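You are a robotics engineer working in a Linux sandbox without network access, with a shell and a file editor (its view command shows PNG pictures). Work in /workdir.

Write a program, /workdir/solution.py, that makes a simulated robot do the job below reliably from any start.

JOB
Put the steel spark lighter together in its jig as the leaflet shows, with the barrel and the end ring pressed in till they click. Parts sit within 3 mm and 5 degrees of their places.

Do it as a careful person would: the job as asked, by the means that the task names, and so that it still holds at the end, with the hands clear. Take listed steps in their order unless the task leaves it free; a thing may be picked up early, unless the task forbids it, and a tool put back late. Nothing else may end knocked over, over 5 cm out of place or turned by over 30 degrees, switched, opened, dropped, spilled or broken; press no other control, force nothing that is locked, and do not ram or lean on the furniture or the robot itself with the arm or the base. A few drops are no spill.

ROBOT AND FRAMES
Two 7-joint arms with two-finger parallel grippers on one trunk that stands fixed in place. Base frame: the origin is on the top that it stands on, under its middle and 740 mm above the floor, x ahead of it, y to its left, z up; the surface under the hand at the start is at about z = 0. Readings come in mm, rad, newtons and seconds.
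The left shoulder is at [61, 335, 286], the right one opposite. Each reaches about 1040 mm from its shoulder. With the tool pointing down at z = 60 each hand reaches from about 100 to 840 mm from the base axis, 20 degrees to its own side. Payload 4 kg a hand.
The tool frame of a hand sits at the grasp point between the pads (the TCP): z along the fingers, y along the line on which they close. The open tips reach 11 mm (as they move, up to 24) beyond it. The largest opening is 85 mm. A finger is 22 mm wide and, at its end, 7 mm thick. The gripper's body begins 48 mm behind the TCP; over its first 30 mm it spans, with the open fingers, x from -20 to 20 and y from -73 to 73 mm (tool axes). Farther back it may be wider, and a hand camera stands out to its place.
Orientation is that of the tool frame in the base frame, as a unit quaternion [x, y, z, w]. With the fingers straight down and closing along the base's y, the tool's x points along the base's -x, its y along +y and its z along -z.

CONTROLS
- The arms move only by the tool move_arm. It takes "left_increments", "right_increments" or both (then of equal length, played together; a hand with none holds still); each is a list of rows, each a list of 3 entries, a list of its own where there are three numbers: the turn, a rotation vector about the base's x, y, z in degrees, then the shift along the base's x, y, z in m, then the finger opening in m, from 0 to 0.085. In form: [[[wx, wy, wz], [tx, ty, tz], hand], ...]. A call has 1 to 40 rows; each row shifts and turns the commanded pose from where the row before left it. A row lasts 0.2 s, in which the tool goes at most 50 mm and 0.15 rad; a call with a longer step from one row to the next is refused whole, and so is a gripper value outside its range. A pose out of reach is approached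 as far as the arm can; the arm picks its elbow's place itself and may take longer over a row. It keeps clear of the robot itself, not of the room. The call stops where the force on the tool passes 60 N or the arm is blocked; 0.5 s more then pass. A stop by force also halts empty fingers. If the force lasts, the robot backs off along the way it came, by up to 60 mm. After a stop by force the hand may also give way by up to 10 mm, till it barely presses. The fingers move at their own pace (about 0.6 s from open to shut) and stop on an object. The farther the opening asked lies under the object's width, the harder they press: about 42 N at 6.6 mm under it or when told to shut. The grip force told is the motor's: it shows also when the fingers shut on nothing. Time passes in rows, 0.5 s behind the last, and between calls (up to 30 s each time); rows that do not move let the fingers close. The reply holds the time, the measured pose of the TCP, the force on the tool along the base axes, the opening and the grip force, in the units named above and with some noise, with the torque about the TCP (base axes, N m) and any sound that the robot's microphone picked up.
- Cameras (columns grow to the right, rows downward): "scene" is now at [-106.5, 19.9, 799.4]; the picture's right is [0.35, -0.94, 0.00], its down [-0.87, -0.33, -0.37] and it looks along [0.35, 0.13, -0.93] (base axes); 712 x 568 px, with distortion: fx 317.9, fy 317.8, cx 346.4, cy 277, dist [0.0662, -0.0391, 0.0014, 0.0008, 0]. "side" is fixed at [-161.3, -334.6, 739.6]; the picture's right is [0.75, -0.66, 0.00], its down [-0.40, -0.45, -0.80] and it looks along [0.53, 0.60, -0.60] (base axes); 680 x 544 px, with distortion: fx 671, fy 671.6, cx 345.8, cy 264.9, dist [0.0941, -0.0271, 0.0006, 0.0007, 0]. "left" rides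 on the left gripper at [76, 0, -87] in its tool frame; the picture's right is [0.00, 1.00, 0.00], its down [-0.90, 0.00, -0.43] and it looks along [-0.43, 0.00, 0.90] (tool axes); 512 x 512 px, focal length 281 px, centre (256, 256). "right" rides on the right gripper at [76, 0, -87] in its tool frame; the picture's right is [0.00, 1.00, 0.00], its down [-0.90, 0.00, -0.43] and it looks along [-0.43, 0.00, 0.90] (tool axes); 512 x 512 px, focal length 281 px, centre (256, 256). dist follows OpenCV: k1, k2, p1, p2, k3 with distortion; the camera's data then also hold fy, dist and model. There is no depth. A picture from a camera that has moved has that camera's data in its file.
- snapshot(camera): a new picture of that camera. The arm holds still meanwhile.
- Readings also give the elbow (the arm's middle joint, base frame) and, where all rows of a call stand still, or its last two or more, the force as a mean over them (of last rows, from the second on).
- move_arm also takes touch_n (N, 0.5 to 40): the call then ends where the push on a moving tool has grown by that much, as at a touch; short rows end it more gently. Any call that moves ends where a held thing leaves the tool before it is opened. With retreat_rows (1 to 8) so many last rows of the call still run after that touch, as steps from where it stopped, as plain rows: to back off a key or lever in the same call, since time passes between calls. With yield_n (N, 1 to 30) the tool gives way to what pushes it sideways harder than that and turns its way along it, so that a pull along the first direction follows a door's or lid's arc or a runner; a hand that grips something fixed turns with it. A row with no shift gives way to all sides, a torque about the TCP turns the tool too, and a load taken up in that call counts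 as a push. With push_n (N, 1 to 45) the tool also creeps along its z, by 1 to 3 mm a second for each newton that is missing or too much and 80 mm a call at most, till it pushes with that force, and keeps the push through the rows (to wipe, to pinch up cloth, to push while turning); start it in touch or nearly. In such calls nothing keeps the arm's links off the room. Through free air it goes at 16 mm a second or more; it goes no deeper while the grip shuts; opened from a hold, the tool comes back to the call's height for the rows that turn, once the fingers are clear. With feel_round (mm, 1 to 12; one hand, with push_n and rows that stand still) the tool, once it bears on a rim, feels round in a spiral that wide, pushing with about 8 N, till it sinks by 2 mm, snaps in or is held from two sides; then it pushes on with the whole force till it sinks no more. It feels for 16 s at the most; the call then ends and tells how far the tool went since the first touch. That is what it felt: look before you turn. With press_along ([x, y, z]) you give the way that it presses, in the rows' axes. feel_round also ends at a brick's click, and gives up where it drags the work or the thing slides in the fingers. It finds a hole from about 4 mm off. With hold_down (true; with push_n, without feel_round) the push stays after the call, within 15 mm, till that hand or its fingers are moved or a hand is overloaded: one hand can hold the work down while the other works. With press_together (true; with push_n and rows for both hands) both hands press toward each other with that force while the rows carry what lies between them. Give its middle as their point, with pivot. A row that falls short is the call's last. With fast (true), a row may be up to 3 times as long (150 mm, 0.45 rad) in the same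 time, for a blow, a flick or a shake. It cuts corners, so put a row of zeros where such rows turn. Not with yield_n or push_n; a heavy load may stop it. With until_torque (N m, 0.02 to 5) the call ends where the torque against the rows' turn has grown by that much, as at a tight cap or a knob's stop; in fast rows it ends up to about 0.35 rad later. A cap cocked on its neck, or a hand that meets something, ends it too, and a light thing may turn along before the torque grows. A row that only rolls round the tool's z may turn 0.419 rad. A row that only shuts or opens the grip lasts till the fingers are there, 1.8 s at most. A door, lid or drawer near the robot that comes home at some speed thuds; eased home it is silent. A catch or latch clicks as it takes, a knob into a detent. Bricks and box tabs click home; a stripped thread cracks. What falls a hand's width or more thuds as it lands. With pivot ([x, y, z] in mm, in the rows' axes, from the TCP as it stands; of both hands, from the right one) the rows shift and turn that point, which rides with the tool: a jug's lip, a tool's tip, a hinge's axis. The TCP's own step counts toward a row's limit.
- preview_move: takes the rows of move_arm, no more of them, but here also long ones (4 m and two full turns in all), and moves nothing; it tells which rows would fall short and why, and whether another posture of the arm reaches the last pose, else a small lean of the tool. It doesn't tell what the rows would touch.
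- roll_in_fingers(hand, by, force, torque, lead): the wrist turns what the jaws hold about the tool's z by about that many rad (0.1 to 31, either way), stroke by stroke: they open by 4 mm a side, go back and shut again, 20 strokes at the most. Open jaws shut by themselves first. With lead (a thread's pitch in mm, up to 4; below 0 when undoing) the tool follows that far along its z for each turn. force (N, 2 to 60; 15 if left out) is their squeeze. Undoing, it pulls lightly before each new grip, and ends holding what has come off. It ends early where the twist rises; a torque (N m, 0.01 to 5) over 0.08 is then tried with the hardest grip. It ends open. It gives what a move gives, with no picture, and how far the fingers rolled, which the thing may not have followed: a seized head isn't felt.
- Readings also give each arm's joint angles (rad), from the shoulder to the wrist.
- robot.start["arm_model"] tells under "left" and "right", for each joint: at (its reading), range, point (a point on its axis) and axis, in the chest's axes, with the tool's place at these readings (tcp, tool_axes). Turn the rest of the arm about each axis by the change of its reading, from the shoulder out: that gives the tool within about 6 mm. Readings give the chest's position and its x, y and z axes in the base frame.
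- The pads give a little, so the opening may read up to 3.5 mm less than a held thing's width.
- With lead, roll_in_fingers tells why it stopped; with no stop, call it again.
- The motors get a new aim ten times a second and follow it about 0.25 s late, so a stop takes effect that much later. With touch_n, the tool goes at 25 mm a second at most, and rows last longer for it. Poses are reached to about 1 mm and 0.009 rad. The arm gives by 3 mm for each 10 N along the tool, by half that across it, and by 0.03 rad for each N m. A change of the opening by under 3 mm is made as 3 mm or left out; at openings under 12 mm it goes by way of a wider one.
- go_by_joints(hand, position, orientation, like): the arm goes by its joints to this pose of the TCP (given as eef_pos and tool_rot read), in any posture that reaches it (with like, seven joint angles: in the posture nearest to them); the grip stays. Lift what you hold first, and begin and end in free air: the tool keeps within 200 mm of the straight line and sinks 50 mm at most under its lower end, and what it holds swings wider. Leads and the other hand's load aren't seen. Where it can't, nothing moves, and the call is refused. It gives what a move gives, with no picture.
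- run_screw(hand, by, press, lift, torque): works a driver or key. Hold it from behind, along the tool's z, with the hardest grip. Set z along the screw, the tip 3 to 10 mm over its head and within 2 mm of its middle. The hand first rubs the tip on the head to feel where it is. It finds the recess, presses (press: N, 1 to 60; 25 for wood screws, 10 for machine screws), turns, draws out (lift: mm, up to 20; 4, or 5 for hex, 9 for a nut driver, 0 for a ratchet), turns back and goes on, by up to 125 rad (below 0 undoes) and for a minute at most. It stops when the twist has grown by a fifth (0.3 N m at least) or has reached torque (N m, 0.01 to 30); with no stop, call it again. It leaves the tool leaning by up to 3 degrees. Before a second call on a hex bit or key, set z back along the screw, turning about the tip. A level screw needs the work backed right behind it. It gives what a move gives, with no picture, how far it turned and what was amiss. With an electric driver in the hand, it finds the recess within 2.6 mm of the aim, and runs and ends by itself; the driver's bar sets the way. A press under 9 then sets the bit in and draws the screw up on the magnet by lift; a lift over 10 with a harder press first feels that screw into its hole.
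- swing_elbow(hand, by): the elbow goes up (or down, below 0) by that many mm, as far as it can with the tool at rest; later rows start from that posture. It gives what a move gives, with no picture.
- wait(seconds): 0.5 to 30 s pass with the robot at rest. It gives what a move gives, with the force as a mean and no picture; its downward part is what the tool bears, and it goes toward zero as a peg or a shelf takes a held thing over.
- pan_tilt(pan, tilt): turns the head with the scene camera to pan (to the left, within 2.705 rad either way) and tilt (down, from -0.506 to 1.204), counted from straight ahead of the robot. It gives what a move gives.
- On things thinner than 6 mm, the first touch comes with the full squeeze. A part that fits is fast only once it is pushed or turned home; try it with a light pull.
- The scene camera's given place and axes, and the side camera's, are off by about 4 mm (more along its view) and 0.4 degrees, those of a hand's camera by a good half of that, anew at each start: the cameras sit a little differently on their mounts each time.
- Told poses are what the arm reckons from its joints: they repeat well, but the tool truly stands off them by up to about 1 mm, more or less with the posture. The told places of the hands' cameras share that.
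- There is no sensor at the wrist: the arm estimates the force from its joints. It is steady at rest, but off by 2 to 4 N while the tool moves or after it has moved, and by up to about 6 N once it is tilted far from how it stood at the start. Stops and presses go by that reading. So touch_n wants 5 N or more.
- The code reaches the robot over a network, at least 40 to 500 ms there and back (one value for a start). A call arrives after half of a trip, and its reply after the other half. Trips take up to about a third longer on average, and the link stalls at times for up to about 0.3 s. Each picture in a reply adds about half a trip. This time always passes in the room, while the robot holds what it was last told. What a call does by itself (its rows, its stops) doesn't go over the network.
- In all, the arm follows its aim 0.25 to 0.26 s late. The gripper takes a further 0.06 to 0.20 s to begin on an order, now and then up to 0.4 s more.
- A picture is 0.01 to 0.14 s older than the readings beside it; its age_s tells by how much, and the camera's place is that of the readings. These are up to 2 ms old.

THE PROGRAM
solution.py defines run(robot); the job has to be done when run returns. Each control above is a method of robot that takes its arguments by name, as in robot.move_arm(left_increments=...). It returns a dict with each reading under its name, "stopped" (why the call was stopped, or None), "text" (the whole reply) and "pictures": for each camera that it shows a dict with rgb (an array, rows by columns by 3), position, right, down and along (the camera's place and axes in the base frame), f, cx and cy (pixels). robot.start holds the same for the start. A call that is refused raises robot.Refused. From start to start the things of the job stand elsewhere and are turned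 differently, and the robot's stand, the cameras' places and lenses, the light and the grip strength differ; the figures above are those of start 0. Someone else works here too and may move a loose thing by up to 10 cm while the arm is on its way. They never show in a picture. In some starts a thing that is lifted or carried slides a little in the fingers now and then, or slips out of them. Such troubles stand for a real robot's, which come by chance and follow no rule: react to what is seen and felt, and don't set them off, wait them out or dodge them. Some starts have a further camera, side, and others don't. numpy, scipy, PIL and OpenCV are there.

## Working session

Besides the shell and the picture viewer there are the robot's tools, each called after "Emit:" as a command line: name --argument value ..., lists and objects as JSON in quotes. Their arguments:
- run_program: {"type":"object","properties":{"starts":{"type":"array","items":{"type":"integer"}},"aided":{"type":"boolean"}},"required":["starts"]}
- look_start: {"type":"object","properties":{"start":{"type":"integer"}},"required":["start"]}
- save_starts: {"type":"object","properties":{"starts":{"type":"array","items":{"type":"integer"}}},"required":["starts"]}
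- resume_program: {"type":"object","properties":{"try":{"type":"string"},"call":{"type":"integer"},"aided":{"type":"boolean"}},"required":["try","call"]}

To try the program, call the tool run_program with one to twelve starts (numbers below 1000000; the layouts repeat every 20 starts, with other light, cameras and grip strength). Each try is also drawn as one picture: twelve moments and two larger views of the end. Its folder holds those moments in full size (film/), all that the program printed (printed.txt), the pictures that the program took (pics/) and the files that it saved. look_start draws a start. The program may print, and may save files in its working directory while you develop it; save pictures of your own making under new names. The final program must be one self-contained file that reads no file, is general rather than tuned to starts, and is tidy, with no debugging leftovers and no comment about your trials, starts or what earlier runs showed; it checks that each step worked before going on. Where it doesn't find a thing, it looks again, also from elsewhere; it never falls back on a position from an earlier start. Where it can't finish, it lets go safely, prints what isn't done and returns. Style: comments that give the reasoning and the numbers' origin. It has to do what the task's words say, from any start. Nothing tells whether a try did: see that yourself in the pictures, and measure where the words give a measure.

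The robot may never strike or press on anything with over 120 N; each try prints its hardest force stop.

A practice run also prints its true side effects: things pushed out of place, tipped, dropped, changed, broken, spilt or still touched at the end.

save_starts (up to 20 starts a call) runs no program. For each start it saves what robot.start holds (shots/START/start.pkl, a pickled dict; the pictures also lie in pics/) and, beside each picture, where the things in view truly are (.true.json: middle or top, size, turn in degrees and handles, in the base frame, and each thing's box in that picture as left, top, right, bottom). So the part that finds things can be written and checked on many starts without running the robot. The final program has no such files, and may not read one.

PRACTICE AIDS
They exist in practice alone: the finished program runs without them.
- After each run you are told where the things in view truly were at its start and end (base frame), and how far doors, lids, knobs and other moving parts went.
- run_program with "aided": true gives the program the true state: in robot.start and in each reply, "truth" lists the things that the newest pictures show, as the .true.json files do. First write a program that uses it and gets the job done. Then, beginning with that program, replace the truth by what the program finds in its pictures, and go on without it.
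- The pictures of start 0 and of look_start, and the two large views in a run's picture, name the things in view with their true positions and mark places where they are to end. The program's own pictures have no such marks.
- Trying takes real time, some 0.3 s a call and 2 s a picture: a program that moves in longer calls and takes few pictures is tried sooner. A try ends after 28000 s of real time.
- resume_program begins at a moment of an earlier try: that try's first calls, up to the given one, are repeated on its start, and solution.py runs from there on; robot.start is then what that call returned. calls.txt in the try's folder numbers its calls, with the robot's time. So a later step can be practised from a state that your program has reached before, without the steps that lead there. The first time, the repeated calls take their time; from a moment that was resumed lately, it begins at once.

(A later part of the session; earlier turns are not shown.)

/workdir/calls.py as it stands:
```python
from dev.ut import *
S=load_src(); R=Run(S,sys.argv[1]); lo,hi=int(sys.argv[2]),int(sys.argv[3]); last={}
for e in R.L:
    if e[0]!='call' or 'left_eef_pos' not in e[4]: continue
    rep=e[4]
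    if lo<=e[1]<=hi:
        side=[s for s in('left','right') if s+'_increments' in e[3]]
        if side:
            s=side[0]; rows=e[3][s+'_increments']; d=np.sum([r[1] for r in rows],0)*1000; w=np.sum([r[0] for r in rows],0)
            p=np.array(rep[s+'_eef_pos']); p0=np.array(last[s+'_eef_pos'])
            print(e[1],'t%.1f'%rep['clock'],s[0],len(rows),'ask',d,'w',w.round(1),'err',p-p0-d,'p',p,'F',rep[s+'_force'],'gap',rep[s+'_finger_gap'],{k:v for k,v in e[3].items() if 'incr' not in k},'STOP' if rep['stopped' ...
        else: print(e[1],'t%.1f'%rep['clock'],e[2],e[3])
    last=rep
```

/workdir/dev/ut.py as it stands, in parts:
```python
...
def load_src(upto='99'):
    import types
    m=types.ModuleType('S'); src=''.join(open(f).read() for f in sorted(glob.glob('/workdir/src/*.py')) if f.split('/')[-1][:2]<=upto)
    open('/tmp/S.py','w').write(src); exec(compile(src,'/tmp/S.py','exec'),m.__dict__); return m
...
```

Emit:
run_program --starts '[108,114]' --aided true

```text
start 108: the program ran to its end; ended at 668 s after 327 calls; force stops 0; side effects: none; picture: runs/029_start108/film.png
truly, at the start (base frame, mm): finger grip middle [222.0, 243.0, 12.0], turned 136.0 degrees; long electrode middle [418.0, 278.0, 54.0], turned -90.0 degrees; piezo crystal middle [377.0, 207.0, 20.0], turned 7.0 degrees; striker slug middle [344.0, -79.0, 18.0], turned -7.0 degrees; push plunger middle [416.0, -118.0, 37.0], turned -46.0 degrees; steel barrel middle [417.0, 218.0, 82.0], turned -90.0 degrees; end ring middle [312.0, -31.0, 17.0], turned -107.0 degrees; upright jig middle [365.0, 120.0, 57.0], turned -90.0 degrees; spark lighter board middle [355.0, 120.0, 28.0], turned -90.0 degrees; spark lighter leaflet middle [603.0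, 57.0, 133.0], turned -93.0 degrees
truly, at the end (base frame, mm): finger grip middle [365.0, 120.0, 109.0], turned 90.0 degrees; long electrode middle [365.0, 119.0, 72.0], turned -144.0 degrees; piezo crystal middle [365.0, 120.0, 124.0], turned 23.0 degrees; striker slug middle [365.0, 119.0, 140.0], turned 0.0 degrees; push plunger middle [365.0, 119.0, 173.0], turned -16.0 degrees; steel barrel middle [365.0, 120.0, 96.0], turned -90.0 degrees; end ring middle [365.0, 120.0, 165.0], turned -106.0 degrees
 t274 inspect electrode left [417. 278.  54.] tilt 1 e[-1.1 -0.3 -0.3]/1
#131 t287  pick left cost 1.4 lean 1 pitch 0 gap 14.0
#144 t312  gate ('barrel', 142) True h 135.3 F [0.  0.5 1.7] looks 1
#155 t326  gate ('barrel', 66) True h 64.1 F [ 0.2 -0.2  1.4] looks 3
#163 t342  bore electrode True 0.089
#168 t356 inspect crystal right [378. 207.  20.] tilt 0 e[1.1 0.5 0.1]/0
#174 t371  pick right cost 0.2 lean 0 pitch 0 gap 14.0
#191 t398  gate ('barrel', 142) True h 134.5 F [-0.4 -1.5  2.9] looks 3
#199 t414  bore crystal True 0.451
#205 t429 inspect slug left [344. -80.  19.] tilt 0 e[-0.1 -0.6  0.7]/0
#211 t441  pick left cost 0.1 lean 0 pitch 0 gap 13.6
#224 t464  gate ('barrel', 142) True h 138.0 F [-0.7 -0.6  0.1] looks 2
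#232 t481  bore slug True 0.000
#236 t488 inspect plunger left [ 416. -119.   38.] tilt 0 e[-0.1 -0.8  1.3]/0
#242 t508  pick left cost 0.0 lean 0 pitch 0 gap 10.8
#257 t537  gate ('barrel', 142) True h 122.2 F [-0.2 -0.9 12.8] looks 2
#261 t545  sight plunger h 123.2 off [ 0.39 -0.29] tilt 0.5 wing -0.2 sup [0.54 0.49 0.46 0.6 ] e[-0.3 -0.1  0.4]/1
#269 t560  sight plunger h 120.5 off [ 0.33 -0.32] tilt 1.0 wing -0.0 sup [0.55 0.5  0.48 0.57] e[-0.  -0.2 -0.2]/2
#269 t560  press plunger []
#275 t573 inspect ring left [312. -32.  18.] tilt 0 e[-0.1 -0.7  0.6]/0
#281 t587  pick left cost 1.2 lean 0 pitch 0 gap 24.1
#292 t611  gate ('plunger', 168) True h 161.4 F [-1.   0.1  0.9] looks 1
#298 t622  gate ('barrel', 142) True h 135.0 F [-1.2 -0.3  3.2] looks 1
#302 t626  sight ring h 136.3 off [-0.01 -0.2 ] tilt 1.3 wing 0.1 sup [0.58 0.47 0.48 0.5  0.61] e[-0.7 -0.6  1.2]/0
#310 t643  sight ring h 134.8 off [-0.02 -0.09] tilt 0.2 wing 0.5 sup [0.57 0.44 0.42 0.47 0.6 ] e[-0.3 -0.6  0.8]/0
#310 t643  press ring ['heard: snap']
#312 t643  sight grip h 86.4 off [ 0.03 -0.01] tilt 0.8 wing 0.6 sup [0.55 0.43 0.45 0.61 0.45] e[-0.3 -1.1  0.3]/0
#312 t643  straighten looks 1 wing 0.6
#314 t643  sight grip h 86.5 off [ 0.1  -0.07] tilt 1.0 wing 0.5 sup [0.56 0.42 0.47 0.61 0.44] e[-0.3 -1.1  0.3]/0
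#316 t643  sight barrel h -72.0 off [-0.03  0.03] tilt 0.0 wing 0.4 sup [0.55 0.44 0.45 0.61 0.42] e[-0.2 -1.1  0.3]/0
#318 t643  sight plunger h 122.0 off [ 0.05 -1.08] tilt 1.1 wing 0.4 sup [0.56 0.45 0.44 0.61 0.45] e[-0.2 -0.8  0.5]/1
#320 t643  sight ring h 135.1 off [-0.21  0.4 ] tilt 0.5 wing 0.5 sup [0.56 0.44 0.44 0.45 0.61] e[-0.2 -0.7  1. ]/0
The lighter is put together, and the barrel and the ring have clicked.
END t=668 calls=327 cpu=90

start 114: the program ran to its end; ended at 610 s after 319 calls; force stops 0; side effects: none; picture: runs/029_start114/film.png
truly, at the start (base frame, mm): finger grip middle [239.0, -12.0, 23.0], turned 97.0 degrees; long electrode middle [367.0, 278.0, 54.0], turned -90.0 degrees; piezo crystal middle [202.0, 259.0, 20.0], turned 155.0 degrees; striker slug middle [295.0, -136.0, 18.0], turned -97.0 degrees; push plunger middle [379.0, 42.0, 37.0], turned 161.0 degrees; steel barrel middle [367.0, 218.0, 82.0], turned -90.0 degrees; end ring middle [228.0, 176.0, 17.0], turned 28.0 degrees; upright jig middle [315.0, 120.0, 57.0], turned -90.0 degrees; spark lighter leaflet middle [546.0, 143.0, 133.0], turned -91.0 degrees; spark lighter board middle [305.0, 120.0, 28.0], turned -90.0 degrees
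truly, at the end (base frame, mm): finger grip middle [314.0, 121.0, 109.0], turned 89.0 degrees; long electrode middle [315.0, 120.0, 72.0], turned -128.0 degrees; piezo crystal middle [314.0, 120.0, 124.0], turned 133.0 degrees; push plunger middle [315.0, 121.0, 173.0], turned 132.0 degrees; steel barrel middle [314.0, 121.0, 96.0], turned -133.0 degrees; end ring middle [314.0, 121.0, 165.0], turned 13.0 degrees
2 inspect electrode right [367. 278.  53.] tilt 1 e[-1.2  0.4 -0.6]/1
#121 t254  pick right cost 2.1 lean 10 pitch 10 gap 14.0
#134 t278  gate ('barrel', 142) True h 134.3 F [-0.2 -0.6 -0.2] looks 1
#141 t287  gate ('barrel', 66) True h 63.8 F [-0.7 -0.7 -0.2] looks 2
#149 t302  bore electrode True 0.119
#153 t308 inspect crystal right [201. 259.  20.] tilt 0 e[-0.7 -0.2  0. ]/0
#162 t329  pick right cost 0.1 lean 0 pitch 0 gap 14.0
#174 t348  gate ('barrel', 142) True h 135.5 F [-0.1 -0.2  0.2] looks 2
#182 t362  bore crystal True 0.480
#189 t378 inspect slug left [ 297. -136.   19.] tilt 0 e[1.6 0.4 0.8]/0
#195 t389  pick left cost 0.6 lean 0 pitch 0 gap 13.5
#210 t414  gate ('barrel', 142) True h 137.9 F [ 1.2 -1.   3. ] looks 2
#218 t430  bore slug True 0.000
#222 t435 inspect plunger left [381.  43.  38.] tilt 0 e[1.6 0.6 1.1]/0
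#229 t454  pick right cost 0.3 lean 0 pitch 0 gap 10.8
#246 t483  gate ('barrel', 142) True h 122.9 F [-0.2 -0.4  7.9] looks 2
#250 t491  sight plunger h 122.3 off [-0.28  0.95] tilt 0.8 wing -1.1 sup [0.61 0.55 0.6  0.65] e[-0.7 -0.8  0.5]/0
#258 t505  sight plunger h 120.8 off [-0.22  0.44] tilt 0.6 wing -0.9 sup [0.6  0.58 0.6  0.61] e[-0.5 -0.6 -0.5]/1
#258 t505  press plunger []
#264 t518 inspect ring right [227. 176.  17.] tilt 0 e[-0.7 -0.1 -0.1]/0
#270 t531  pick right cost 0.5 lean 0 pitch 0 gap 24.0
#281 t553  gate ('plunger', 168) True h 160.8 F [ 0.6  1.2 -0.1] looks 1
#289 t566  gate ('barrel', 142) True h 135.7 F [0.4 0.5 2.5] looks 1
#293 t570  sight ring h 136.3 off [0.02 0.47] tilt 0.6 wing -1.0 sup [0.59 0.54 0.5  0.6  0.68] e[-0.9 -0.3  1.3]/0
#301 t586  sight ring h 135.1 off [0.24 0.53] tilt 0.8 wing -0.7 sup [0.59 0.52 0.52 0.66 0.69] e[-0.1 -0.7  1.1]/0
#301 t586  press ring ['heard: snap']
#303 t586  sight grip h 87.0 off [-0.69  0.2 ] tilt 0.4 wing -0.8 sup [0.59 0.54 0.65 0.68 0.52] e[ 0.1 -0.2  0.9]/0
#303 t586  straighten looks 1 wing -0.8
#305 t586  sight grip h 87.3 off [-0.69  0.16] tilt 0.5 wing -0.7 sup [0.6  0.54 0.64 0.68 0.52] e[ 0.1 -0.1  1.2]/0
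#307 t586  sight barrel h -72.0 off [-0.77 -1.34] tilt 0.1 wing -0.7 sup [0.6  0.52 0.64 0.68 0.53] e[-0.5 -1.3  1. ]/0
#309 t586  sight plunger h 121.8 off [0.73 2.09] tilt 1.5 wing -0.6 sup [0.59 0.52 0.53 0.69 0.64] e[-0.1  0.4  0.3]/1
#311 t586  sight ring h 134.9 off [0.45 0.9 ] tilt 0.8 wing -0.6 sup [0.59 0.52 0.52 0.64 0.69] e[ 0.  -0.1  0.9]/0
The lighter is put together, and the barrel and the ring have clicked.
END t=610 calls=319 cpu=72
```

Emit:
run_program --starts '[107,101]' --aided true

```text
start 107: the program ran to its end; ended at 927 s after 384 calls; force stops 0; side effects: none; picture: runs/030_start107/film.png
truly, at the start (base frame, mm): finger grip middle [251.0, 335.0, 23.0], turned -35.0 degrees; long electrode middle [317.0, 278.0, 54.0], turned -90.0 degrees; piezo crystal middle [161.0, 47.0, 20.0], turned -103.0 degrees; striker slug middle [357.0, 9.0, 18.0], turned -102.0 degrees; push plunger middle [402.0, 116.0, 15.0], turned 85.0 degrees; steel barrel middle [317.0, 218.0, 82.0], turned -90.0 degrees; end ring middle [339.0, 158.0, 17.0], turned 9.0 degrees; spark lighter leaflet middle [516.0, 82.0, 133.0], turned -89.0 degrees; upright jig middle [265.0, 120.0, 57.0], turned -90.0 degrees; spark lighter board middle [255.0, 120.0, 28.0], turned -90.0 degrees
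truly, at the end (base frame, mm): finger grip middle [266.0, 121.0, 109.0], turned -91.0 degrees; long electrode middle [265.0, 121.0, 72.0], turned -24.0 degrees; piezo crystal middle [265.0, 121.0, 124.0], turned -112.0 degrees; striker slug middle [266.0, 121.0, 140.0], turned -119.0 degrees; push plunger middle [266.0, 122.0, 173.0], turned -158.0 degrees; steel barrel middle [266.0, 121.0, 96.0], turned -30.0 degrees; end ring middle [266.0, 121.0, 165.0], turned -16.0 degrees
ht [358.  10.  17.] tilt 0 e[ 1.1  0.8 -0.8]/0
Setback with the slug: the slug is no longer where it was.
#217 t519 survey 2 missing []
#222 t534 inspect slug left [336. -37.  18.] tilt 0 e[-2.4  0.3 -0.1]/0
#228 t550  pick left cost 1.5 lean 0 pitch 0 gap 13.7
#240 t575  gate ('barrel', 142) True h 138.3 F [1.4 0.7 0.8] looks 2
#248 t595  bore slug True 0.000
#255 t613 inspect plunger right [403. 117.  15.] tilt 71 e[ 0.7  0.4 -0.3]/70
#266 t650  pick right cost 6.4 lean 29 pitch 100 gap 10.8
#274 t676  set down right [True] F [0.7 0.6 1.7]
#280 t690 inspect plunger right [218. 270.  17.] tilt 93 e[1. 1. 0.]/92
#287 t713  pick right cost 6.5 lean 3 pitch 90 gap 10.8
#305 t750  gate ('barrel', 142) True h 122.0 F [ 3.1  3.3 10.9] looks 2
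#309 t760  sight plunger h 121.5 off [-0.38  1.75] tilt 2.3 wing -1.7 sup [0.51 0.5  0.51 0.54] e[ 0.5  0.6 -0.3]/0
#317 t780  sight plunger h 121.9 off [0.3  0.46] tilt 0.6 wing -0.8 sup [0.61 0.55 0.54 0.57] e[ 0.4  0.7 -0.1]/0
#325 t798  sight plunger h 120.6 off [0.08 0.56] tilt 1.1 wing -0.4 sup [0.62 0.55 0.58 0.6 ] e[ 0.4  0.3 -0.3]/2
#325 t798  press plunger []
#332 t815 inspect ring right [340. 158.  16.] tilt 0 e[ 0.8  0.3 -0.9]/0
#338 t831  pick right cost 0.9 lean 0 pitch 0 gap 24.8
#350 t861  gate ('plunger', 168) True h 161.0 F [0.4 2.3 2.9] looks 1
#355 t871  gate ('barrel', 142) True h 134.9 F [0.5 3.2 4.2] looks 1
#359 t876  sight ring h 136.5 off [0.49 1.55] tilt 1.4 wing -1.1 sup [0.56 0.54 0.51 0.59 0.65] e[1.1 0.6 1.4]/0
   #364 t=892 ['stopped in row 3 (right hand): the held thing left the tool; the commanded pose is now the measured one']
#367 t896  sight ring h 135.4 off [0.53 1.17] tilt 1.6 wing -1.2 sup [0.57 0.51 0.54 0.56 0.62] e[-0.1 -0.3  1.3]/0
#367 t896  press ring ['heard: snap']
#369 t896  sight grip h 87.3 off [0.89 1.44] tilt 0.3 wing -1.1 sup [0.57 0.54 0.56 0.62 0.51] e[-0.3 -0.   1.2]/0
#369 t896  straighten looks 1 wing -1.1
#371 t896  sight grip h 87.4 off [0.96 1.48] tilt 0.4 wing -1.1 sup [0.57 0.54 0.57 0.63 0.5 ] e[-0.3  0.   1.3]/0
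#373 t896  sight barrel h -71.9 off [-0.43 -1.  ] tilt 0.1 wing -1.1 sup [0.57 0.5  0.56 0.63 0.54] e[-0.7 -1.   1.2]/0
#375 t896  sight plunger h 122.3 off [0.07 2.53] tilt 1.2 wing -1.2 sup [0.57 0.51 0.53 0.62 0.56] e[-0.2  0.2  0.7]/1
#377 t896  sight ring h 135.4 off [0.32 0.87] tilt 1.6 wing -1.1 sup [0.57 0.51 0.53 0.56 0.63] e[-0.3 -0.   1.3]/0
The lighter is put together, and the barrel and the ring have clicked.
END t=926 calls=384 cpu=102

start 101: the program ran to its end; ended at 743 s after 333 calls; force stops 0; side effects: none; picture: runs/030_start101/film.png
truly, at the start (base frame, mm): finger grip middle [208.0, 187.0, 12.0], turned 90.0 degrees; long electrode middle [418.0, 178.0, 54.0], turned -90.0 degrees; piezo crystal middle [486.0, 68.0, 9.0], turned -84.0 degrees; striker slug middle [374.0, -244.0, 18.0], turned 158.0 degrees; push plunger middle [380.0, -54.0, 37.0], turned 80.0 degrees; steel barrel middle [417.0, 118.0, 82.0], turned -90.0 degrees; end ring middle [290.0, -167.0, 17.0], turned 57.0 degrees; spark lighter leaflet middle [617.0, 28.0, 133.0], turned -89.0 degrees; upright jig middle [365.0, 20.0, 57.0], turned -90.0 degrees; spark lighter board middle [355.0, 20.0, 28.0], turned -90.0 degrees
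truly, at the end (base frame, mm): finger grip middle [365.0, 20.0, 109.0], turned -92.0 degrees; long electrode middle [365.0, 19.0, 72.0], turned -76.0 degrees; piezo crystal middle [365.0, 20.0, 124.0], turned 146.0 degrees; striker slug middle [366.0, 20.0, 140.0], turned 142.0 degrees; push plunger middle [366.0, 19.0, 173.0], turned 109.0 degrees; steel barrel middle [365.0, 20.0, 96.0], turned -76.0 degrees; end ring middle [365.0, 20.0, 165.0], turned 57.0 degrees
 t310 inspect electrode left [418. 178.  53.] tilt 0 e[ 0.4  0.5 -0.6]/1
#130 t324  pick left cost 0.9 lean 0 pitch 0 gap 14.0
#142 t350  gate ('barrel', 142) True h 135.0 F [-0.7 -0.2  3.1] looks 1
#155 t370  gate ('barrel', 66) True h 63.4 F [-0.3 -1.4  4. ] looks 3
#163 t387  bore electrode True 0.082
#170 t405 inspect crystal right [486.  67.   9.] tilt 0 e[ 0.3 -1.3 -0.2]/0
#176 t421  pick right cost 1.0 lean 0 pitch 0 gap 14.0
#192 t452  gate ('barrel', 142) True h 135.7 F [-0.6 -1.2  0.8] looks 2
#200 t469  bore crystal True 0.545
#205 t478 inspect slug right [ 373. -245.   18.] tilt 0 e[-0.9 -1.4 -0.2]/0
#213 t501  pick left cost 0.6 lean 0 pitch 0 gap 14.0
#226 t526  gate ('barrel', 142) True h 138.2 F [ 0.  -0.1  2.3] looks 2
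#234 t543  bore slug True 0.000
#238 t550 inspect plunger left [381. -54.  38.] tilt 0 e[0.8 0.1 0.7]/0
#244 t564  pick left cost 0.0 lean 0 pitch 0 gap 10.8
#261 t600  gate ('barrel', 142) True h 123.4 F [-1.7 -0.9 14.6] looks 2
#265 t608  sight plunger h 123.7 off [ 0.53 -0.08] tilt 0.6 wing -0.9 sup [0.61 0.57 0.53 0.66] e[-0.2  0.7  0.1]/1
#273 t625  sight plunger h 120.5 off [ 0.18 -0.08] tilt 1.5 wing -0.8 sup [0.6  0.55 0.53 0.64] e[ 0.1  0.3 -0.1]/2
#273 t625  press plunger []
#279 t640 inspect ring left [ 291. -167.   17.] tilt 0 e[0.5 0.3 0.4]/0
#285 t653  pick left cost 0.4 lean 0 pitch 0 gap 24.8
#298 t683  gate ('plunger', 168) True h 161.6 F [-0.6 -1.   4. ] looks 1
#303 t692  gate ('barrel', 142) True h 135.7 F [0.4 0.3 4.3] looks 1
#307 t696  sight ring h 136.5 off [ 0.41 -0.12] tilt 0.9 wing -1.6 sup [0.64 0.54 0.53 0.56 0.69] e[0.4 0.5 1.4]/0
#315 t715  sight ring h 135.1 off [ 0.35 -0.42] tilt 0.8 wing -1.8 sup [0.63 0.52 0.51 0.52 0.68] e[0.4 0.1 1. ]/0
#315 t715  press ring ['heard: snap']
#317 t715  sight grip h 87.0 off [ 0.34 -0.28] tilt 0.8 wing -1.7 sup [0.64 0.51 0.53 0.67 0.52] e[ 0.5 -0.5  0.9]/0
#317 t715  straighten looks 1 wing -1.7
#319 t715  sight grip h 87.0 off [ 0.4  -0.29] tilt 1.0 wing -1.7 sup [0.64 0.52 0.52 0.68 0.53] e[ 0.6 -0.6  0.9]/0
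#321 t715  sight barrel h -71.9 off [-0.51  0.84] tilt 0.0 wing -1.7 sup [0.64 0.52 0.52 0.69 0.51] e[0.2 0.1 0.9]/0
#323 t715  sight plunger h 122.0 off [ 1.21 -1.88] tilt 1.3 wing -1.8 sup [0.64 0.53 0.51 0.69 0.52] e[ 0.3 -0.3  0.4]/1
#325 t715  sight ring h 135.2 off [ 0.29 -0.22] tilt 0.6 wing -1.8 sup [0.64 0.53 0.52 0.52 0.68] e[ 0.5 -0.3  1.1]/0
The lighter is put together, and the barrel and the ring have clicked.
END t=743 calls=333 cpu=92
```

Emit:
run_program --starts '[110,133]' --aided true

```text
start 110: the program ran to its end; ended at 908 s after 385 calls; force stops 0; side effects: none; picture: runs/031_start110/film.png
truly, at the start (base frame, mm): finger grip middle [330.0, 115.0, 23.0], turned -5.0 degrees; long electrode middle [418.0, 78.0, 54.0], turned -90.0 degrees; piezo crystal middle [302.0, -4.0, 20.0], turned -138.0 degrees; striker slug middle [495.0, -299.0, 7.0], turned -22.0 degrees; push plunger middle [502.0, -215.0, 13.0], turned -70.0 degrees; steel barrel middle [417.0, 18.0, 82.0], turned -90.0 degrees; end ring middle [226.0, -210.0, 12.0], turned 153.0 degrees; spark lighter leaflet middle [619.0, -96.0, 133.0], turned -90.0 degrees; upright jig middle [365.0, -80.0, 57.0], turned -90.0 degrees; spark lighter board middle [355.0, -80.0, 28.0], turned -90.0 degrees
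truly, at the end (base frame, mm): finger grip middle [366.0, -80.0, 109.0], turned 90.0 degrees; long electrode middle [365.0, -79.0, 72.0], turned -41.0 degrees; piezo crystal middle [365.0, -80.0, 124.0], turned -113.0 degrees; striker slug middle [365.0, -80.0, 140.0], turned -131.0 degrees; push plunger middle [366.0, -80.0, 173.0], turned -153.0 degrees; steel barrel middle [366.0, -80.0, 96.0], turned -167.0 degrees; end ring middle [366.0, -80.0, 165.0], turned -126.0 degrees
66) True h 64.6 F [-0.1 -1.1  0.7] looks 2
#190 t465  bore electrode True 0.097
#194 t473 inspect crystal left [302.  -3.  20.] tilt 0 e[-0.3  0.5 -0. ]/0
#200 t488  pick left cost 1.1 lean 10 pitch 10 gap 14.1
#212 t511  gate ('barrel', 142) True h 137.0 F [ 0.8 -2.5  0.3] looks 2
#220 t528  bore crystal True 0.573
#226 t544 inspect slug right [ 497. -299.    7.] tilt 0 e[ 1.5 -0.1 -0.5]/0
#236 t575  pick right cost 2.5 lean 0 pitch 0 gap 14.1
#253 t606  gate ('barrel', 142) True h 137.5 F [0.4 0.  2.8] looks 3
#261 t625  bore slug True 0.000
#266 t635 inspect plunger right [ 503. -215.   13.] tilt 76 e[1.  0.2 0.2]/76
#278 t670  pick left cost 6.7 lean 14 pitch 90 gap 10.7
#298 t714  gate ('barrel', 142) True h 122.2 F [-3.4  0.6 14.9] looks 2
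#302 t723  sight plunger h 121.9 off [-0.57 -0.91] tilt 0.6 wing 0.5 sup [0.54 0.51 0.45 0.57] e[0.5 0.9 0.2]/1
#310 t743  sight plunger h 122.4 off [-0.09 -0.74] tilt 0.8 wing -0.1 sup [0.56 0.49 0.59 0.57] e[0.8 0.3 0.7]/1
#318 t760  sight plunger h 121.0 off [ 0.17 -0.61] tilt 0.6 wing -0.0 sup [0.58 0.5  0.6  0.57] e[-0.  -0.   0.3]/1
#318 t760  press plunger []
#325 t778 inspect ring left [ 226. -210.   12.] tilt 35 e[0.3 0.3 0. ]/36
#331 t796  pick left cost 3.1 lean 0 pitch 35 gap 24.4
#343 t825  gate ('plunger', 168) True h 161.4 F [ 1.4  2.8 -0.1] looks 1
#348 t835  gate ('barrel', 142) True h 135.5 F [-1.1  1.7  4.5] looks 1
#352 t839  sight ring h 135.9 off [ 0.05 -0.6 ] tilt 0.6 wing -0.1 sup [0.57 0.53 0.59 0.59 0.61] e[0.6 0.4 0.8]/0
#359 t857  sight ring h 136.1 off [ 0.46 -0.03] tilt 0.8 wing 0.4 sup [0.54 0.47 0.38 0.55 0.59] e[0.6 0.3 1.1]/0
#367 t877  sight ring h 135.1 off [0.14 0.32] tilt 1.1 wing 0.3 sup [0.55 0.48 0.44 0.55 0.63] e[-0.6  1.2  1.1]/0
#367 t877  press ring ['heard: snap']
#369 t877  sight grip h 86.3 off [0.42 0.43] tilt 0.5 wing 0.3 sup [0.55 0.44 0.55 0.61 0.48] e[-0.8  0.8  0.3]/0
#369 t877  straighten looks 1 wing 0.3
#371 t877  sight grip h 86.3 off [0.44 0.4 ] tilt 0.6 wing 0.3 sup [0.55 0.42 0.56 0.62 0.48] e[-0.9  0.7  0.3]/0
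#373 t877  sight barrel h -71.9 off [-0.1  -0.41] tilt 0.0 wing 0.3 sup [0.55 0.48 0.57 0.62 0.42] e[-1.   0.2  0.3]/0
#375 t877  sight plunger h 121.9 off [-0.9   1.04] tilt 2.6 wing 0.3 sup [0.54 0.48 0.43 0.62 0.56] e[-1.   0.5  0.3]/1
#377 t877  sight ring h 135.1 off [0.22 0.58] tilt 1.2 wing 0.3 sup [0.55 0.48 0.43 0.55 0.62] e[-0.9  0.6  1. ]/0
The lighter is put together, and the barrel and the ring have clicked.
END t=908 calls=385 cpu=95

start 133: the program ran to its end; ended at 732 s after 359 calls; force stops 0; side effects: none; picture: runs/031_start133/film.png
truly, at the start (base frame, mm): finger grip middle [274.0, 151.0, 23.0], turned 165.0 degrees; long electrode middle [368.0, 228.0, 54.0], turned -90.0 degrees; piezo crystal middle [200.0, -136.0, 20.0], turned -117.0 degrees; striker slug middle [455.0, 41.0, 7.0], turned 84.0 degrees; push plunger middle [396.0, -158.0, 37.0], turned -43.0 degrees; steel barrel middle [367.0, 168.0, 82.0], turned -90.0 degrees; end ring middle [434.0, 108.0, 12.0], turned 154.0 degrees; spark lighter leaflet middle [565.0, 70.0, 133.0], turned -90.0 degrees; upright jig middle [315.0, 70.0, 57.0], turned -90.0 degrees; spark lighter board middle [305.0, 70.0, 28.0], turned -90.0 degrees
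truly, at the end (base frame, mm): finger grip middle [315.0, 71.0, 109.0], turned -91.0 degrees; long electrode middle [315.0, 71.0, 72.0], turned -122.0 degrees; piezo crystal middle [315.0, 71.0, 124.0], turned -94.0 degrees; striker slug middle [315.0, 72.0, 140.0], turned -47.0 degrees; push plunger middle [315.0, 70.0, 173.0], turned 1.0 degrees; steel barrel middle [315.0, 71.0, 96.0], turned -135.0 degrees; end ring middle [315.0, 71.0, 165.0], turned -81.0 degrees
364  pick left cost 0.1 lean 0 pitch 0 gap 14.0
#180 t386  gate ('barrel', 142) True h 136.3 F [ 1.3 -0.5  1.3] looks 2
#188 t402  bore crystal True 0.332
#196 t420 inspect slug right [455.  39.   7.] tilt 0 e[-0.4 -1.7 -0.2]/180
#202 t436  pick right cost 2.7 lean 10 pitch 10 gap 14.0
#217 t463  gate ('barrel', 142) False h 142.3 F [-0.4  0.4  1.6] looks 2
#223 t472  gate ('barrel', 142) False h 142.1 F [-0.6 -0.6  0.1] looks 1
#237 t489  gate ('barrel', 142) True h 137.2 F [ 1.7 -0.1 -0.3] looks 3
#245 t504  bore slug True 0.000
#251 t518 inspect plunger left [ 397. -158.   38.] tilt 0 e[0.6 0.3 0.7]/0
#257 t531  pick left cost 0.0 lean 0 pitch 0 gap 10.8
#274 t562  gate ('barrel', 142) True h 124.1 F [ 2.  -0.7  9. ] looks 2
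#278 t571  sight plunger h 123.5 off [ 0.33 -0.08] tilt 1.1 wing 0.3 sup [0.58 0.54 0.56 0.56] e[0.  0.4 0.9]/1
#286 t586  sight plunger h 121.1 off [-0.16  0.11] tilt 1.0 wing 0.4 sup [0.58 0.54 0.56 0.57] e[0.2 0.5 0.6]/0
#286 t586  press plunger []
#294 t606 inspect ring right [433. 107.  12.] tilt 38 e[-1.1 -1.   0.1]/36
#300 t622  pick right cost 3.3 lean 3 pitch 35 gap 24.4
#317 t661  gate ('plunger', 168) True h 161.6 F [ 0.5  1.  -0.8] looks 1
#322 t669  gate ('barrel', 142) True h 134.6 F [ 1.5 -0.2 -0.4] looks 1
#326 t673  sight ring h 135.6 off [ 0.36 -0.17] tilt 0.6 wing 0.2 sup [0.62 0.56 0.64 0.62 0.67] e[-0.3  0.4  0.6]/0
#334 t690  sight ring h 135.4 off [0.63 0.04] tilt 0.6 wing -0.6 sup [0.54 0.47 0.53 0.51 0.64] e[-0.5  0.4  0.4]/0
   #339 t=704 ['stopped in row 3 (right hand): the held thing left the tool; the commanded pose is now the measured one']
#342 t707  sight ring h 134.1 off [0.15 0.47] tilt 1.1 wing -1.4 sup [0.54 0.46 0.5  0.49 0.64] e[-0.5 -0.2  0.1]/0
#342 t707  press ring ['heard: snap']
#344 t707  sight grip h 85.5 off [0.38 0.75] tilt 0.6 wing -1.3 sup [0.53 0.49 0.47 0.64 0.46] e[-0.9 -0.6 -0.6]/0
#344 t707  straighten looks 1 wing -1.3
#346 t707  sight grip h 85.4 off [0.4  0.76] tilt 0.8 wing -1.2 sup [0.53 0.51 0.48 0.65 0.46] e[-0.9 -0.4 -0.7]/0
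#348 t707  sight barrel h -72.0 off [0.44 0.2 ] tilt 0.1 wing -1.2 sup [0.53 0.46 0.47 0.64 0.52] e[-0.6  0.  -0.6]/0
#350 t707  sight plunger h 121.3 off [-0.83 -1.78] tilt 1.4 wing -1.4 sup [0.53 0.45 0.49 0.64 0.48] e[-1.2 -0.1 -0.3]/1
#352 t707  sight ring h 134.1 off [ 0.17 -0.05] tilt 1.3 wing -1.4 sup [0.53 0.46 0.49 0.47 0.64] e[-0.7  0.1  0.1]/0
The lighter is put together, and the barrel and the ring have clicked.
END t=732 calls=359 cpu=88
```

```bash
cd /workdir; grep -H "Setback\|Not done\|While\|Traceback\|stopped in\|out of reach\| False " runs/029*/printed.txt runs/03*/printed.txt | cut -c1-200
```

```text
runs/030_start101/printed.txt:   #75 t=198 ['right hand out of reach, approached as far as the arm can: row 5 (row 5: joint 6, 7 at its end (1 is at the sh']
runs/030_start101/printed.txt:   #76 t=199 ['right hand out of reach, approached as far as the arm can: row 1']
runs/030_start101/printed.txt:   #78 t=205 ['right hand out of reach, approached as far as the arm can: row 1']
runs/030_start107/printed.txt:#75 t198  gate ('jig', 92) False h 88.9 F [2.3 4.2 3.3] looks 1
runs/030_start107/printed.txt:Setback with the slug: the slug is no longer where it was.
runs/030_start107/printed.txt:   #364 t=892 ['stopped in row 3 (right hand): the held thing left the tool; the commanded pose is now the measured one']
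runs/031_start110/printed.txt:   #84 t=211 ['stopped in row 9 (right hand): the held thing left the tool; the commanded pose is now the measured one']
runs/031_start110/printed.txt:Setback with the barrel: the barrel slipped out of the fingers.
runs/031_start110/printed.txt:   #103 t=260 ['stopped in row 7 (right hand): the held thing left the tool; the commanded pose is now the measured one']
runs/031_start110/printed.txt:Setback with the barrel: the barrel slipped out of the fingers.
runs/031_start133/printed.txt:#217 t463  gate ('barrel', 142) False h 142.3 F [-0.4  0.4  1.6] looks 2
runs/031_start133/printed.txt:#223 t472  gate ('barrel', 142) False h 142.1 F [-0.6 -0.6  0.1] looks 1
runs/031_start133/printed.txt:   #339 t=704 ['stopped in row 3 (right hand): the held thing left the tool; the commanded pose is now the measured one']
```

```bash
cd /workdir; export OMP_NUM_THREADS=1; python calls.py runs/031_start133 196 237 2>&1 | cut -c1-190; HALF=25 python sc.py 031_start133 sight 203 237
```

```text
197 t427.9 r 7 ask [  5.51  42.66 -29.5 ] w [  0.  -10.1   0. ] err [0.29 0.44 0.4 ] p [449.2  39.6  59.4] F [-0.3, -1.1, -1.1] gap 30.8 {} 
199 t430.1 r 6 ask [ -0.58   0.21 -16.18] w [-0. -0.  0.] err [-0.42 -0.71 -0.22] p [448.2  39.1  43. ] F [1.1, -0.5, -1.7] gap 30.8 {} 
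200 t432.4 r 8 ask [  0.01   0.12 -12.84] w [-0. -0.  0.] err [-0.31  0.48  0.64] p [447.9  39.7  30.8] F [-0.6, -1.2, -1.0] gap 30.8 {'touch_n': 7} 
201 t434.0 r 3 ask [0. 0. 0.] w [0. 0. 0.] err [0. 0. 0.] p [447.9  39.7  30.8] F [-0.7, -1.2, -1.1] gap 14.0 {} 
202 t436.1 r 7 ask [ 0.  0. 20.] w [0. 0. 0.] err [ 0.3 -0.8 -0.7] p [448.2  38.9  50.1] F [-0.6, 0.1, -1.9] gap 14.0 {} 
203 t440.2 r 15 ask [-43.28  12.06 113.01] w [  2.4   4.  -39.9] err [-0.32  0.24 -0.21] p [404.6  51.2 162.9] F [1.2, -1.5, -2.5] gap 14.0 {} 
204 t442.8 r 9 ask [-43.22  12.14  38.1 ] w [ -1.1   2.  -40.1] err [-0.28  0.26  0.2 ] p [361.1  63.6 201.2] F [1.4, 0.0, -2.3] gap 14.0 {} 
205 t445.5 r 10 ask [-43.17  12.06  18.03] w [ -4.6   0.  -39.9] err [-0.03  0.04  0.37] p [317.9  75.7 219.6] F [-0.1, -1.7, 0.5] gap 14.0 {} 
206 t448.3 l 9 ask [  28.79 -158.53  -37.23] w [-16.6  16.3  29.2] err [ 0.81 -0.47  0.83] p [369.6 371.  273.8] F [-0.1, -0.4, 2.5] gap 85.2 {} 
207 t450.8 l 9 ask [  28.59 -158.39  -37.48] w [-11.2  25.6  24.7] err [-0.29 -0.01 -0.32] p [397.9 212.6 236. ] F [0.4, -0.1, 1.1] gap 85.2 {} 
210 t455.1 r 6 ask [  1.96   3.12 -14.05] w [-4.1  2.5  0.3] err [ 0.84  0.58 -0.65] p [321.   79.1 205.3] F [0.0, -0.6, 1.1] gap 14.0 {'touch_n': 6} 
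213 t458.1 r 5 ask [-1.74 -2.57 -2.1 ] w [ 0.   0.  -0.1] err [-0.26 -0.03  0.7 ] p [319.   76.5 203.9] F [0.4, 0.3, 1.0] gap 14.0 {'touch_n': 7} 
216 t461.2 r 6 ask [-0.31 -0.46 -5.38] w [-0. -0. -0.] err [-0.59  0.06 -0.52] p [318.1  76.1 198. ] F [-0.2, 0.0, 0.7] gap 14.0 {'touch_n': 6} 
217 t463.3 r 8 ask [ 0.07 -0.05 -5.5 ] w [-0. -0.  0.] err [-0.07  0.15  4.3 ] p [318.1  76.2 196.8] F [-0.4, 0.4, 1.6] gap 14.0 {'touch_n': 6} STOP
218 t464.9 r 5 ask [ 0.3  -0.31  6.7 ] w [-0. -0. -0.] err [-0.1  -0.39 -0.1 ] p [318.3  75.5 203.4] F [-0.8, 0.5, -3.2] gap 14.0 {'touch_n': 7} 
221 t468.1 r 6 ask [-0.15  0.53 -5.32] w [-0. -0. -0.] err [ 0.55 -0.43  0.82] p [318.7  75.6 198.9] F [-0.6, -0.3, -0.8] gap 14.0 {'touch_n': 6} 
222 t469.7 r 5 ask [-0.12  0.18 -0.19] w [-0. -0. -0.] err [-0.28  0.62 -0.71] p [318.3  76.4 198. ] F [-0.8, -1.5, -0.5] gap 14.0 {'touch_n': 6} 
223 t472.2 r 8 ask [-0.02 -0.02 -5.46] w [-0. -0.  0.] err [0.12 0.42 4.26] p [318.4  76.8 196.8] F [-0.6, -0.6, 0.1] gap 14.0 {'touch_n': 6} STOP
224 t474.3 r 7 ask [ 0.    0.   19.86] w [ 0. -0. -0.] err [ 0.   -0.3   0.04] p [318.4  76.5 216.7] F [-0.1, -1.3, -3.1] gap 14.0 {} 
227 t478.6 r 6 ask [  2.6    0.65 -10.95] w [ 1.4 -1.2 -0. ] err [ 0.1  -0.25  0.25] p [321.1  76.9 206. ] F [-0.9, -1.3, 0.0] gap 14.0 {'touch_n': 6} 
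230 t481.5 r 5 ask [-1.63 -1.65 -1.68] w [ 0.  0. -0.] err [ 0.33 -0.15  0.18] p [319.8  75.1 204.5] F [0.6, 0.4, -0.5] gap 14.0 {'touch_n': 7} 
233 t484.6 r 6 ask [-0.03 -0.27 -5.74] w [0. 0. 0.] err [-0.97  0.07 -0.86] p [318.8  74.9 197.9] F [0.7, -0.4, 0.5] gap 14.0 {'touch_n': 6} 
234 t486.3 r 5 ask [0.17 0.08 0.14] w [ 0.1  0.  -0. ] err [ 0.43  0.42 -0.04] p [319.4  75.4 198. ] F [0.8, -0.8, -0.7] gap 14.0 {'touch_n': 6} 
235 t488.6 r 8 ask [ 0.01 -0.04 -5.38] w [-0.1 -0.   0. ] err [-0.31  0.04  0.48] p [319.1  75.4 193.1] F [1.7, -0.1, -0.3] gap 14.0 {'touch_n': 6} 
```

View /workdir/a.png

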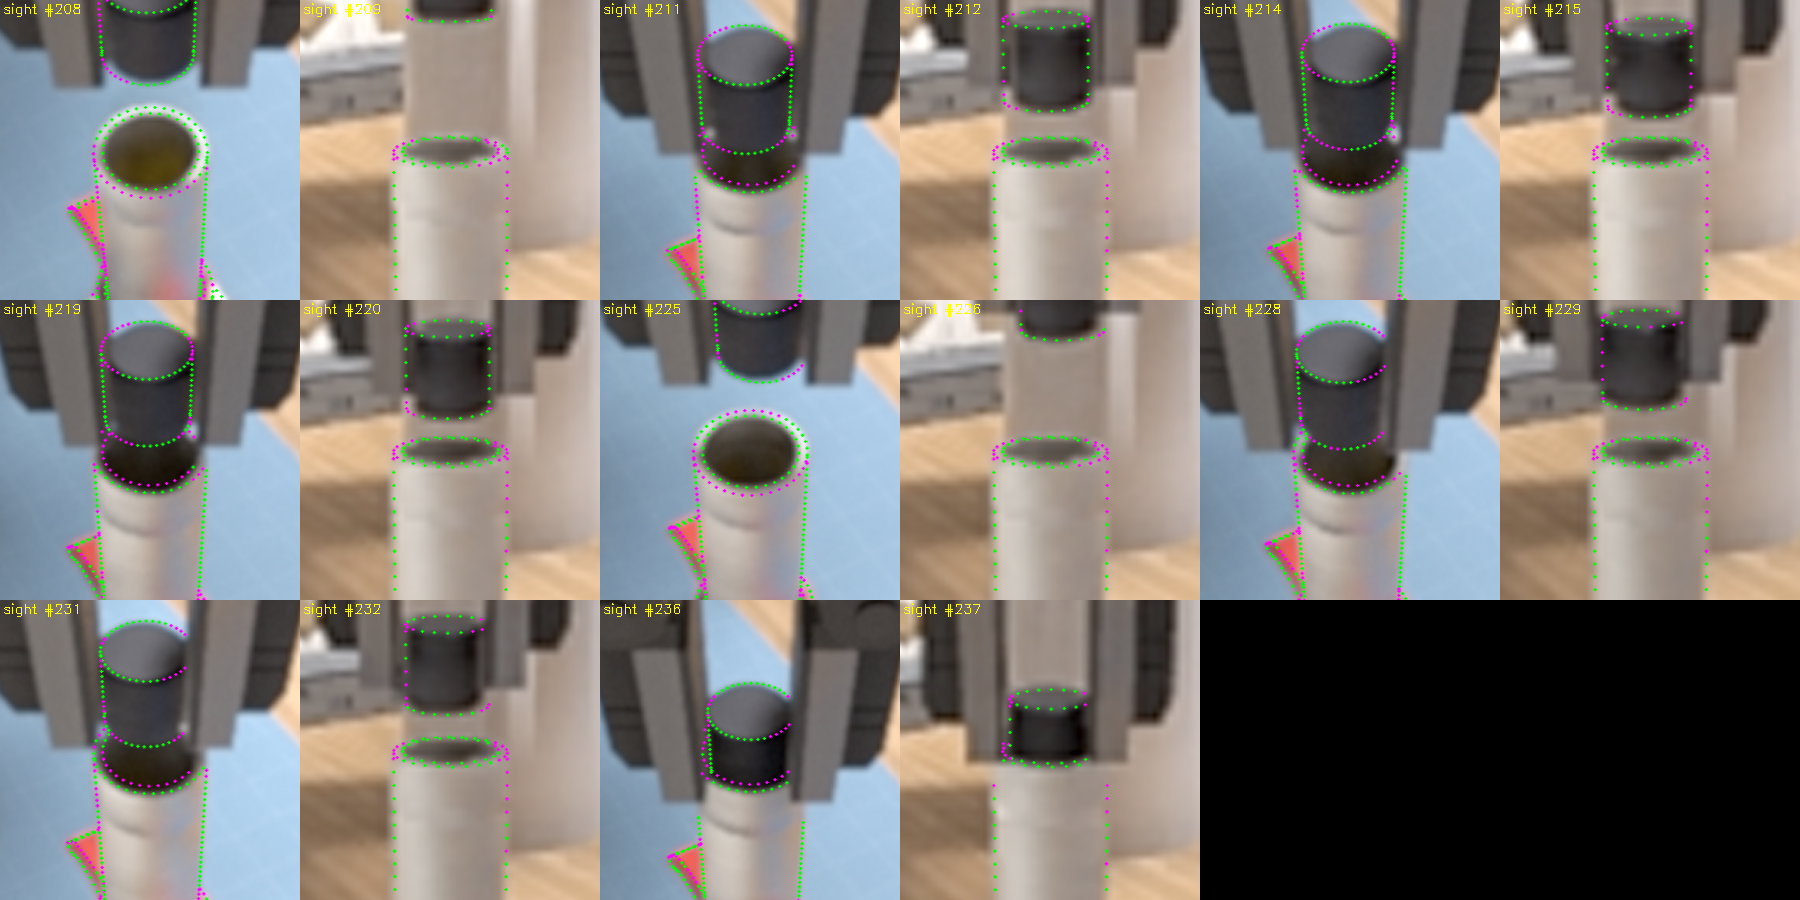

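```bash
cd /workdir; export OMP_NUM_THREADS=1; head -16 runs/030_start101/printed.txt | cut -c1-170; python calls.py runs/030_start101 68 84 2>&1 | cut -c1-190; python - <<'E'
from dev.ut import *
S=load_src(); R=Run(S,'030_start101')
for e in R.L:
    if e[0]=='call' and 'left_eef_pos' in e[4] and 70<=e[1]<=84 and e[2]!='snapshot':
        print(e[1],e[2],np.degrees(e[4]['right_joint angles']).round(0),e[4]['right_elbow'],e[4]['right_eef_pos'])
E
head -30 runs/031_start110/printed.txt | cut -c1-170
```

```text
#45 t108 survey 2 missing []
#50 t128 inspect grip right [208. 186.  11.] tilt 89 e[ 0.4 -1.3 -0.8]/90
#56 t151  pick right cost 10.6 lean 24 pitch 65 gap 65.5
#67 t182  gate ('jig', 92) True h 86.8 F [-2.4  0.2  1.9] looks 1
#71 t186  sight grip h 86.4 off [-0.54  0.02] tilt 0.1 wing -1.3 sup [0.6  0.62] e[ 1.  -0.5  0.3]/0
   #75 t=198 ['right hand out of reach, approached as far as the arm can: row 5 (row 5: joint 6, 7 at its end (1 is at the sh']
   #76 t=199 ['right hand out of reach, approached as far as the arm can: row 1']
   #78 t=205 ['right hand out of reach, approached as far as the arm can: row 1']
#87 t226 inspect barrel left [417. 118.  82.] tilt 0 e[ 0.   0.2 -0.3]/0
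#93 t240  pick left cost 0.0 lean 0 pitch 0 gap 18.8
#106 t275  gate ('grip', 5) True h -71.0 F [-1.1  0.1  6.1] looks 1
#110 t279  sight barrel h -70.1 off [ 0.17 -0.46] tilt 0.3 wing -0.7 sup [0.6  0.58 0.66] e[0.1 0.1 1.4]/0
#118 t296  sight barrel h -71.1 off [ 0.1  -0.73] tilt 0.4 wing -0.9 sup [0.61 0.56 0.69] e[0.3 0.  1.4]/0
#118 t296  press barrel ['heard: snap']
#124 t310 inspect electrode left [418. 178.  53.] tilt 0 e[ 0.4  0.5 -0.6]/1
#130 t324  pick left cost 0.9 lean 0 pitch 0 gap 14.0
68 t183.5 r 3 ask [0. 0. 0.] w [0. 0. 0.] err [-0.1  0.1 -0.9] p [352.2  21.9 116.3] F [-1.8, 0.7, -0.8] gap 76.0 {} 
69 t186.3 r 10 ask [ 0.    0.   52.09] w [0. 0. 0.] err [-0.6   0.1   0.31] p [351.6  22.  168.7] F [-1.5, 0.6, 0.0] gap 76.0 {} 
72 t191.2 r 11 ask [  -2.99 -138.     40.34] w [-36.1  23.   26.4] err [ 0.09  0.2  -0.34] p [ 348.7 -115.8  208.7] F [-1.8, -0.5, -0.8] gap 76.0 {} 
73 t194.7 r 10 ask [  -2.92 -138.05   40.41] w [-27.4  21.5  36.4] err [-0.08  0.25  0.09] p [ 345.7 -253.6  249.2] F [-0.9, -0.1, -0.9] gap 76.0 {} 
74 t195.8 swing_elbow {'hand': 'right', 'by': 15.209455877666187}
75 t198.0 r 10 ask [  -2.92 -138.1    40.37] w [-16.3  19.4  43.5] err [  1.02  77.8  -23.07] p [ 343.7 -313.7  266.5] F [-1.1, 0.7, -0.3] gap 76.0 {} 
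76 t199.1 swing_elbow {'hand': 'right', 'by': 218.81395239631928}
77 t202.5 r 12 ask [ -0.74 -43.26   8.7 ] w [ 22.3   1.1 -52.7] err [0.14 0.26 0.  ] p [ 342.9 -356.8  275.5] F [-0.7, 0.7, -0.3] gap 76.0 {} 
78 t204.8 swing_elbow {'hand': 'right', 'by': 186.00759821590157}
79 t207.8 r 11 ask [ -0.73 -43.3    8.62] w [ 17.8   1.8 -54.4] err [-0.07 -0.3   0.38] p [ 341.7 -400.9  284.7] F [-1.0, -0.5, -0.2] gap 76.0 {} 
80 t210.7 swing_elbow {'hand': 'right', 'by': 63.39822914999013}
81 t213.7 r 11 ask [ -0.61 -43.09   8.5 ] w [ 13.    2.7 -55.7] err [-0.59 -0.51  0.6 ] p [ 340.6 -444.5  293.5] F [-1.0, -0.3, 0.8] gap 76.0 {} 
82 t216.8 r 11 ask [  0.14 -42.24   7.8 ] w [  8.1   3.6 -56.5] err [ 0.16 -0.06  0.2 ] p [ 340.9 -486.8  301.5] F [-0.8, -0.8, -0.8] gap 76.0 {} 
83 t219.9 r 12 ask [ -0.78 -43.25   8.65] w [  3.2   4.5 -57. ] err [-0.22  0.15  1.25] p [ 339.9 -529.9  311.4] F [-1.6, -0.3, -0.5] gap 76.0 {} 
84 t222.8 l 9 ask [-39.97  98.5   69.37] w [-14.4 -20.5  -9.7] err [-0.13 -0.1   0.03] p [398.7  75.6 213.1] F [1.6, -0.4, 0.1] gap 85.2 {} 
72 move_arm [ 65.  17. -13. 136.  71.  57.  82.] [115.0, -223.9, 689.1] [348.7, -115.8, 208.7]
73 move_arm [ 98. -21.  42. 140.  55.  56. 175.] [88.0, -470.1, 682.0] [345.7, -253.6, 249.2]
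74 swing_elbow [ 98. -20.  42. 140.  55.  56. 175.] [86.9, -469.0, 682.1] [345.6, -253.4, 249.2]
75 move_arm [142. -64.  34. 134.  53. 117. 176.] [361.0, -559.1, 470.8] [343.7, -313.7, 266.5]
76 swing_elbow [142. -64.  34. 134.  53. 117. 176.] [360.0, -558.9, 473.0] [343.5, -313.8, 266.8]
77 move_arm [117. -59.  40. 129.  54. 102. 145.] [228.8, -646.0, 507.1] [342.9, -356.8, 275.5]
78 swing_elbow [ 84. -36.  47. 130.  44.  69. 174.] [42.0, -574.1, 628.0] [342.5, -357.3, 275.7]
79 move_arm [ 74. -34.  53. 124.  37.  69. 136.] [4.0, -556.1, 635.9] [341.7, -400.9, 284.7]
80 swing_elbow [ 22. -14.  29. 123.   9.  55. 174.] [-29.0, -371.9, 695.0] [341.8, -400.9, 284.4]
81 move_arm [ 10.  -8.  31. 116.   2.  61. 134.] [6.1, -346.1, 703.1] [340.6, -444.5, 293.5]
82 move_arm [  2.  -1.  33. 109.  -2.  68.  89.] [53.9, -337.0, 707.0] [340.9, -486.8, 301.5]
83 move_arm [ -2.   6.  37. 101.  -4.  75.  41.] [106.1, -338.9, 704.1] [339.9, -529.9, 311.4]
84 move_arm [ -2.   6.  37. 101.  -4.  75.  41.] [106.1, -338.9, 704.1] [339.9, -529.8, 311.4]
#41 t104 survey 2 missing []
#48 t125 inspect grip right [331. 115.  23.] tilt 0 e[0.9 0.2 0.4]/0
#55 t143  pick right cost 0.4 lean 0 pitch 0 gap 23.9
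#68 t176  gate ('jig', 92) True h 87.5 F [-0.9 -1.2  5.1] looks 1
#72 t180  sight grip h 86.5 off [ 0.23 -0.31] tilt 0.1 wing -0.4 sup [0.55 0.46] e[ 0.1 -0.1  0.5]/0
#78 t196 inspect barrel right [418.  18.  82.] tilt 0 e[ 0.8 -0.   0.4]/0
   #84 t=211 ['stopped in row 9 (right hand): the held thing left the tool; the commanded pose is now the measured one']
Setback with the barrel: the barrel slipped out of the fingers.
#92 t230 survey 2 missing []
#97 t245 inspect barrel right [418.  18.  83.] tilt 0 e[1.2 0.2 0.7]/0
   #103 t=260 ['stopped in row 7 (right hand): the held thing left the tool; the commanded pose is now the measured one']
Setback with the barrel: the barrel slipped out of the fingers.
#111 t280 survey 2 missing []
#116 t294 inspect barrel right [418.  18.  83.] tilt 0 e[ 0.7 -0.2  0.8]/0
#122 t311  pick right cost 0.2 lean 0 pitch 0 gap 18.9
#139 t353  gate ('grip', 5) True h -70.7 F [1.2 0.2 5.9] looks 1
#143 t358  sight barrel h -70.1 off [0.07 0.7 ] tilt 0.2 wing -0.3 sup [0.54 0.5  0.58] e[0.  0.4 1.2]/0
#151 t375  sight barrel h -71.2 off [0.37 0.36] tilt 0.2 wing -0.6 sup [0.54 0.5  0.55] e[0.1 0.4 1.2]/0
#151 t375  press barrel ['heard: snap']
#158 t394 inspect electrode left [417.  78.  54.] tilt 1 e[-0.7  0.3 -0. ]/1
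#164 t409  pick left cost 0.6 lean 1 pitch 0 gap 14.1
#175 t435  gate ('barrel', 142) True h 135.3 F [ 1.9 -1.2 -0.5] looks 1
#182 t447  gate ('barrel', 66) True h 64.6 F [-0.1 -1.1  0.7] looks 2
#190 t465  bore electrode True 0.097
#194 t473 inspect crystal left [302.  -3.  20.] tilt 0 e[-0.3  0.5 -0. ]/0
#200 t488  pick left cost 1.1 lean 10 pitch 10 gap 14.1
#212 t511  gate ('barrel', 142) True h 137.0 F [ 0.8 -2.5  0.3] looks 2
#220 t528  bore crystal True 0.573
#226 t544 inspect slug right [ 497. -299.    7.] tilt 0 e[ 1.5 -0.1 -0.5]/0
#236 t575  pick right cost 2.5 lean 0 pitch 0 gap 14.1
```

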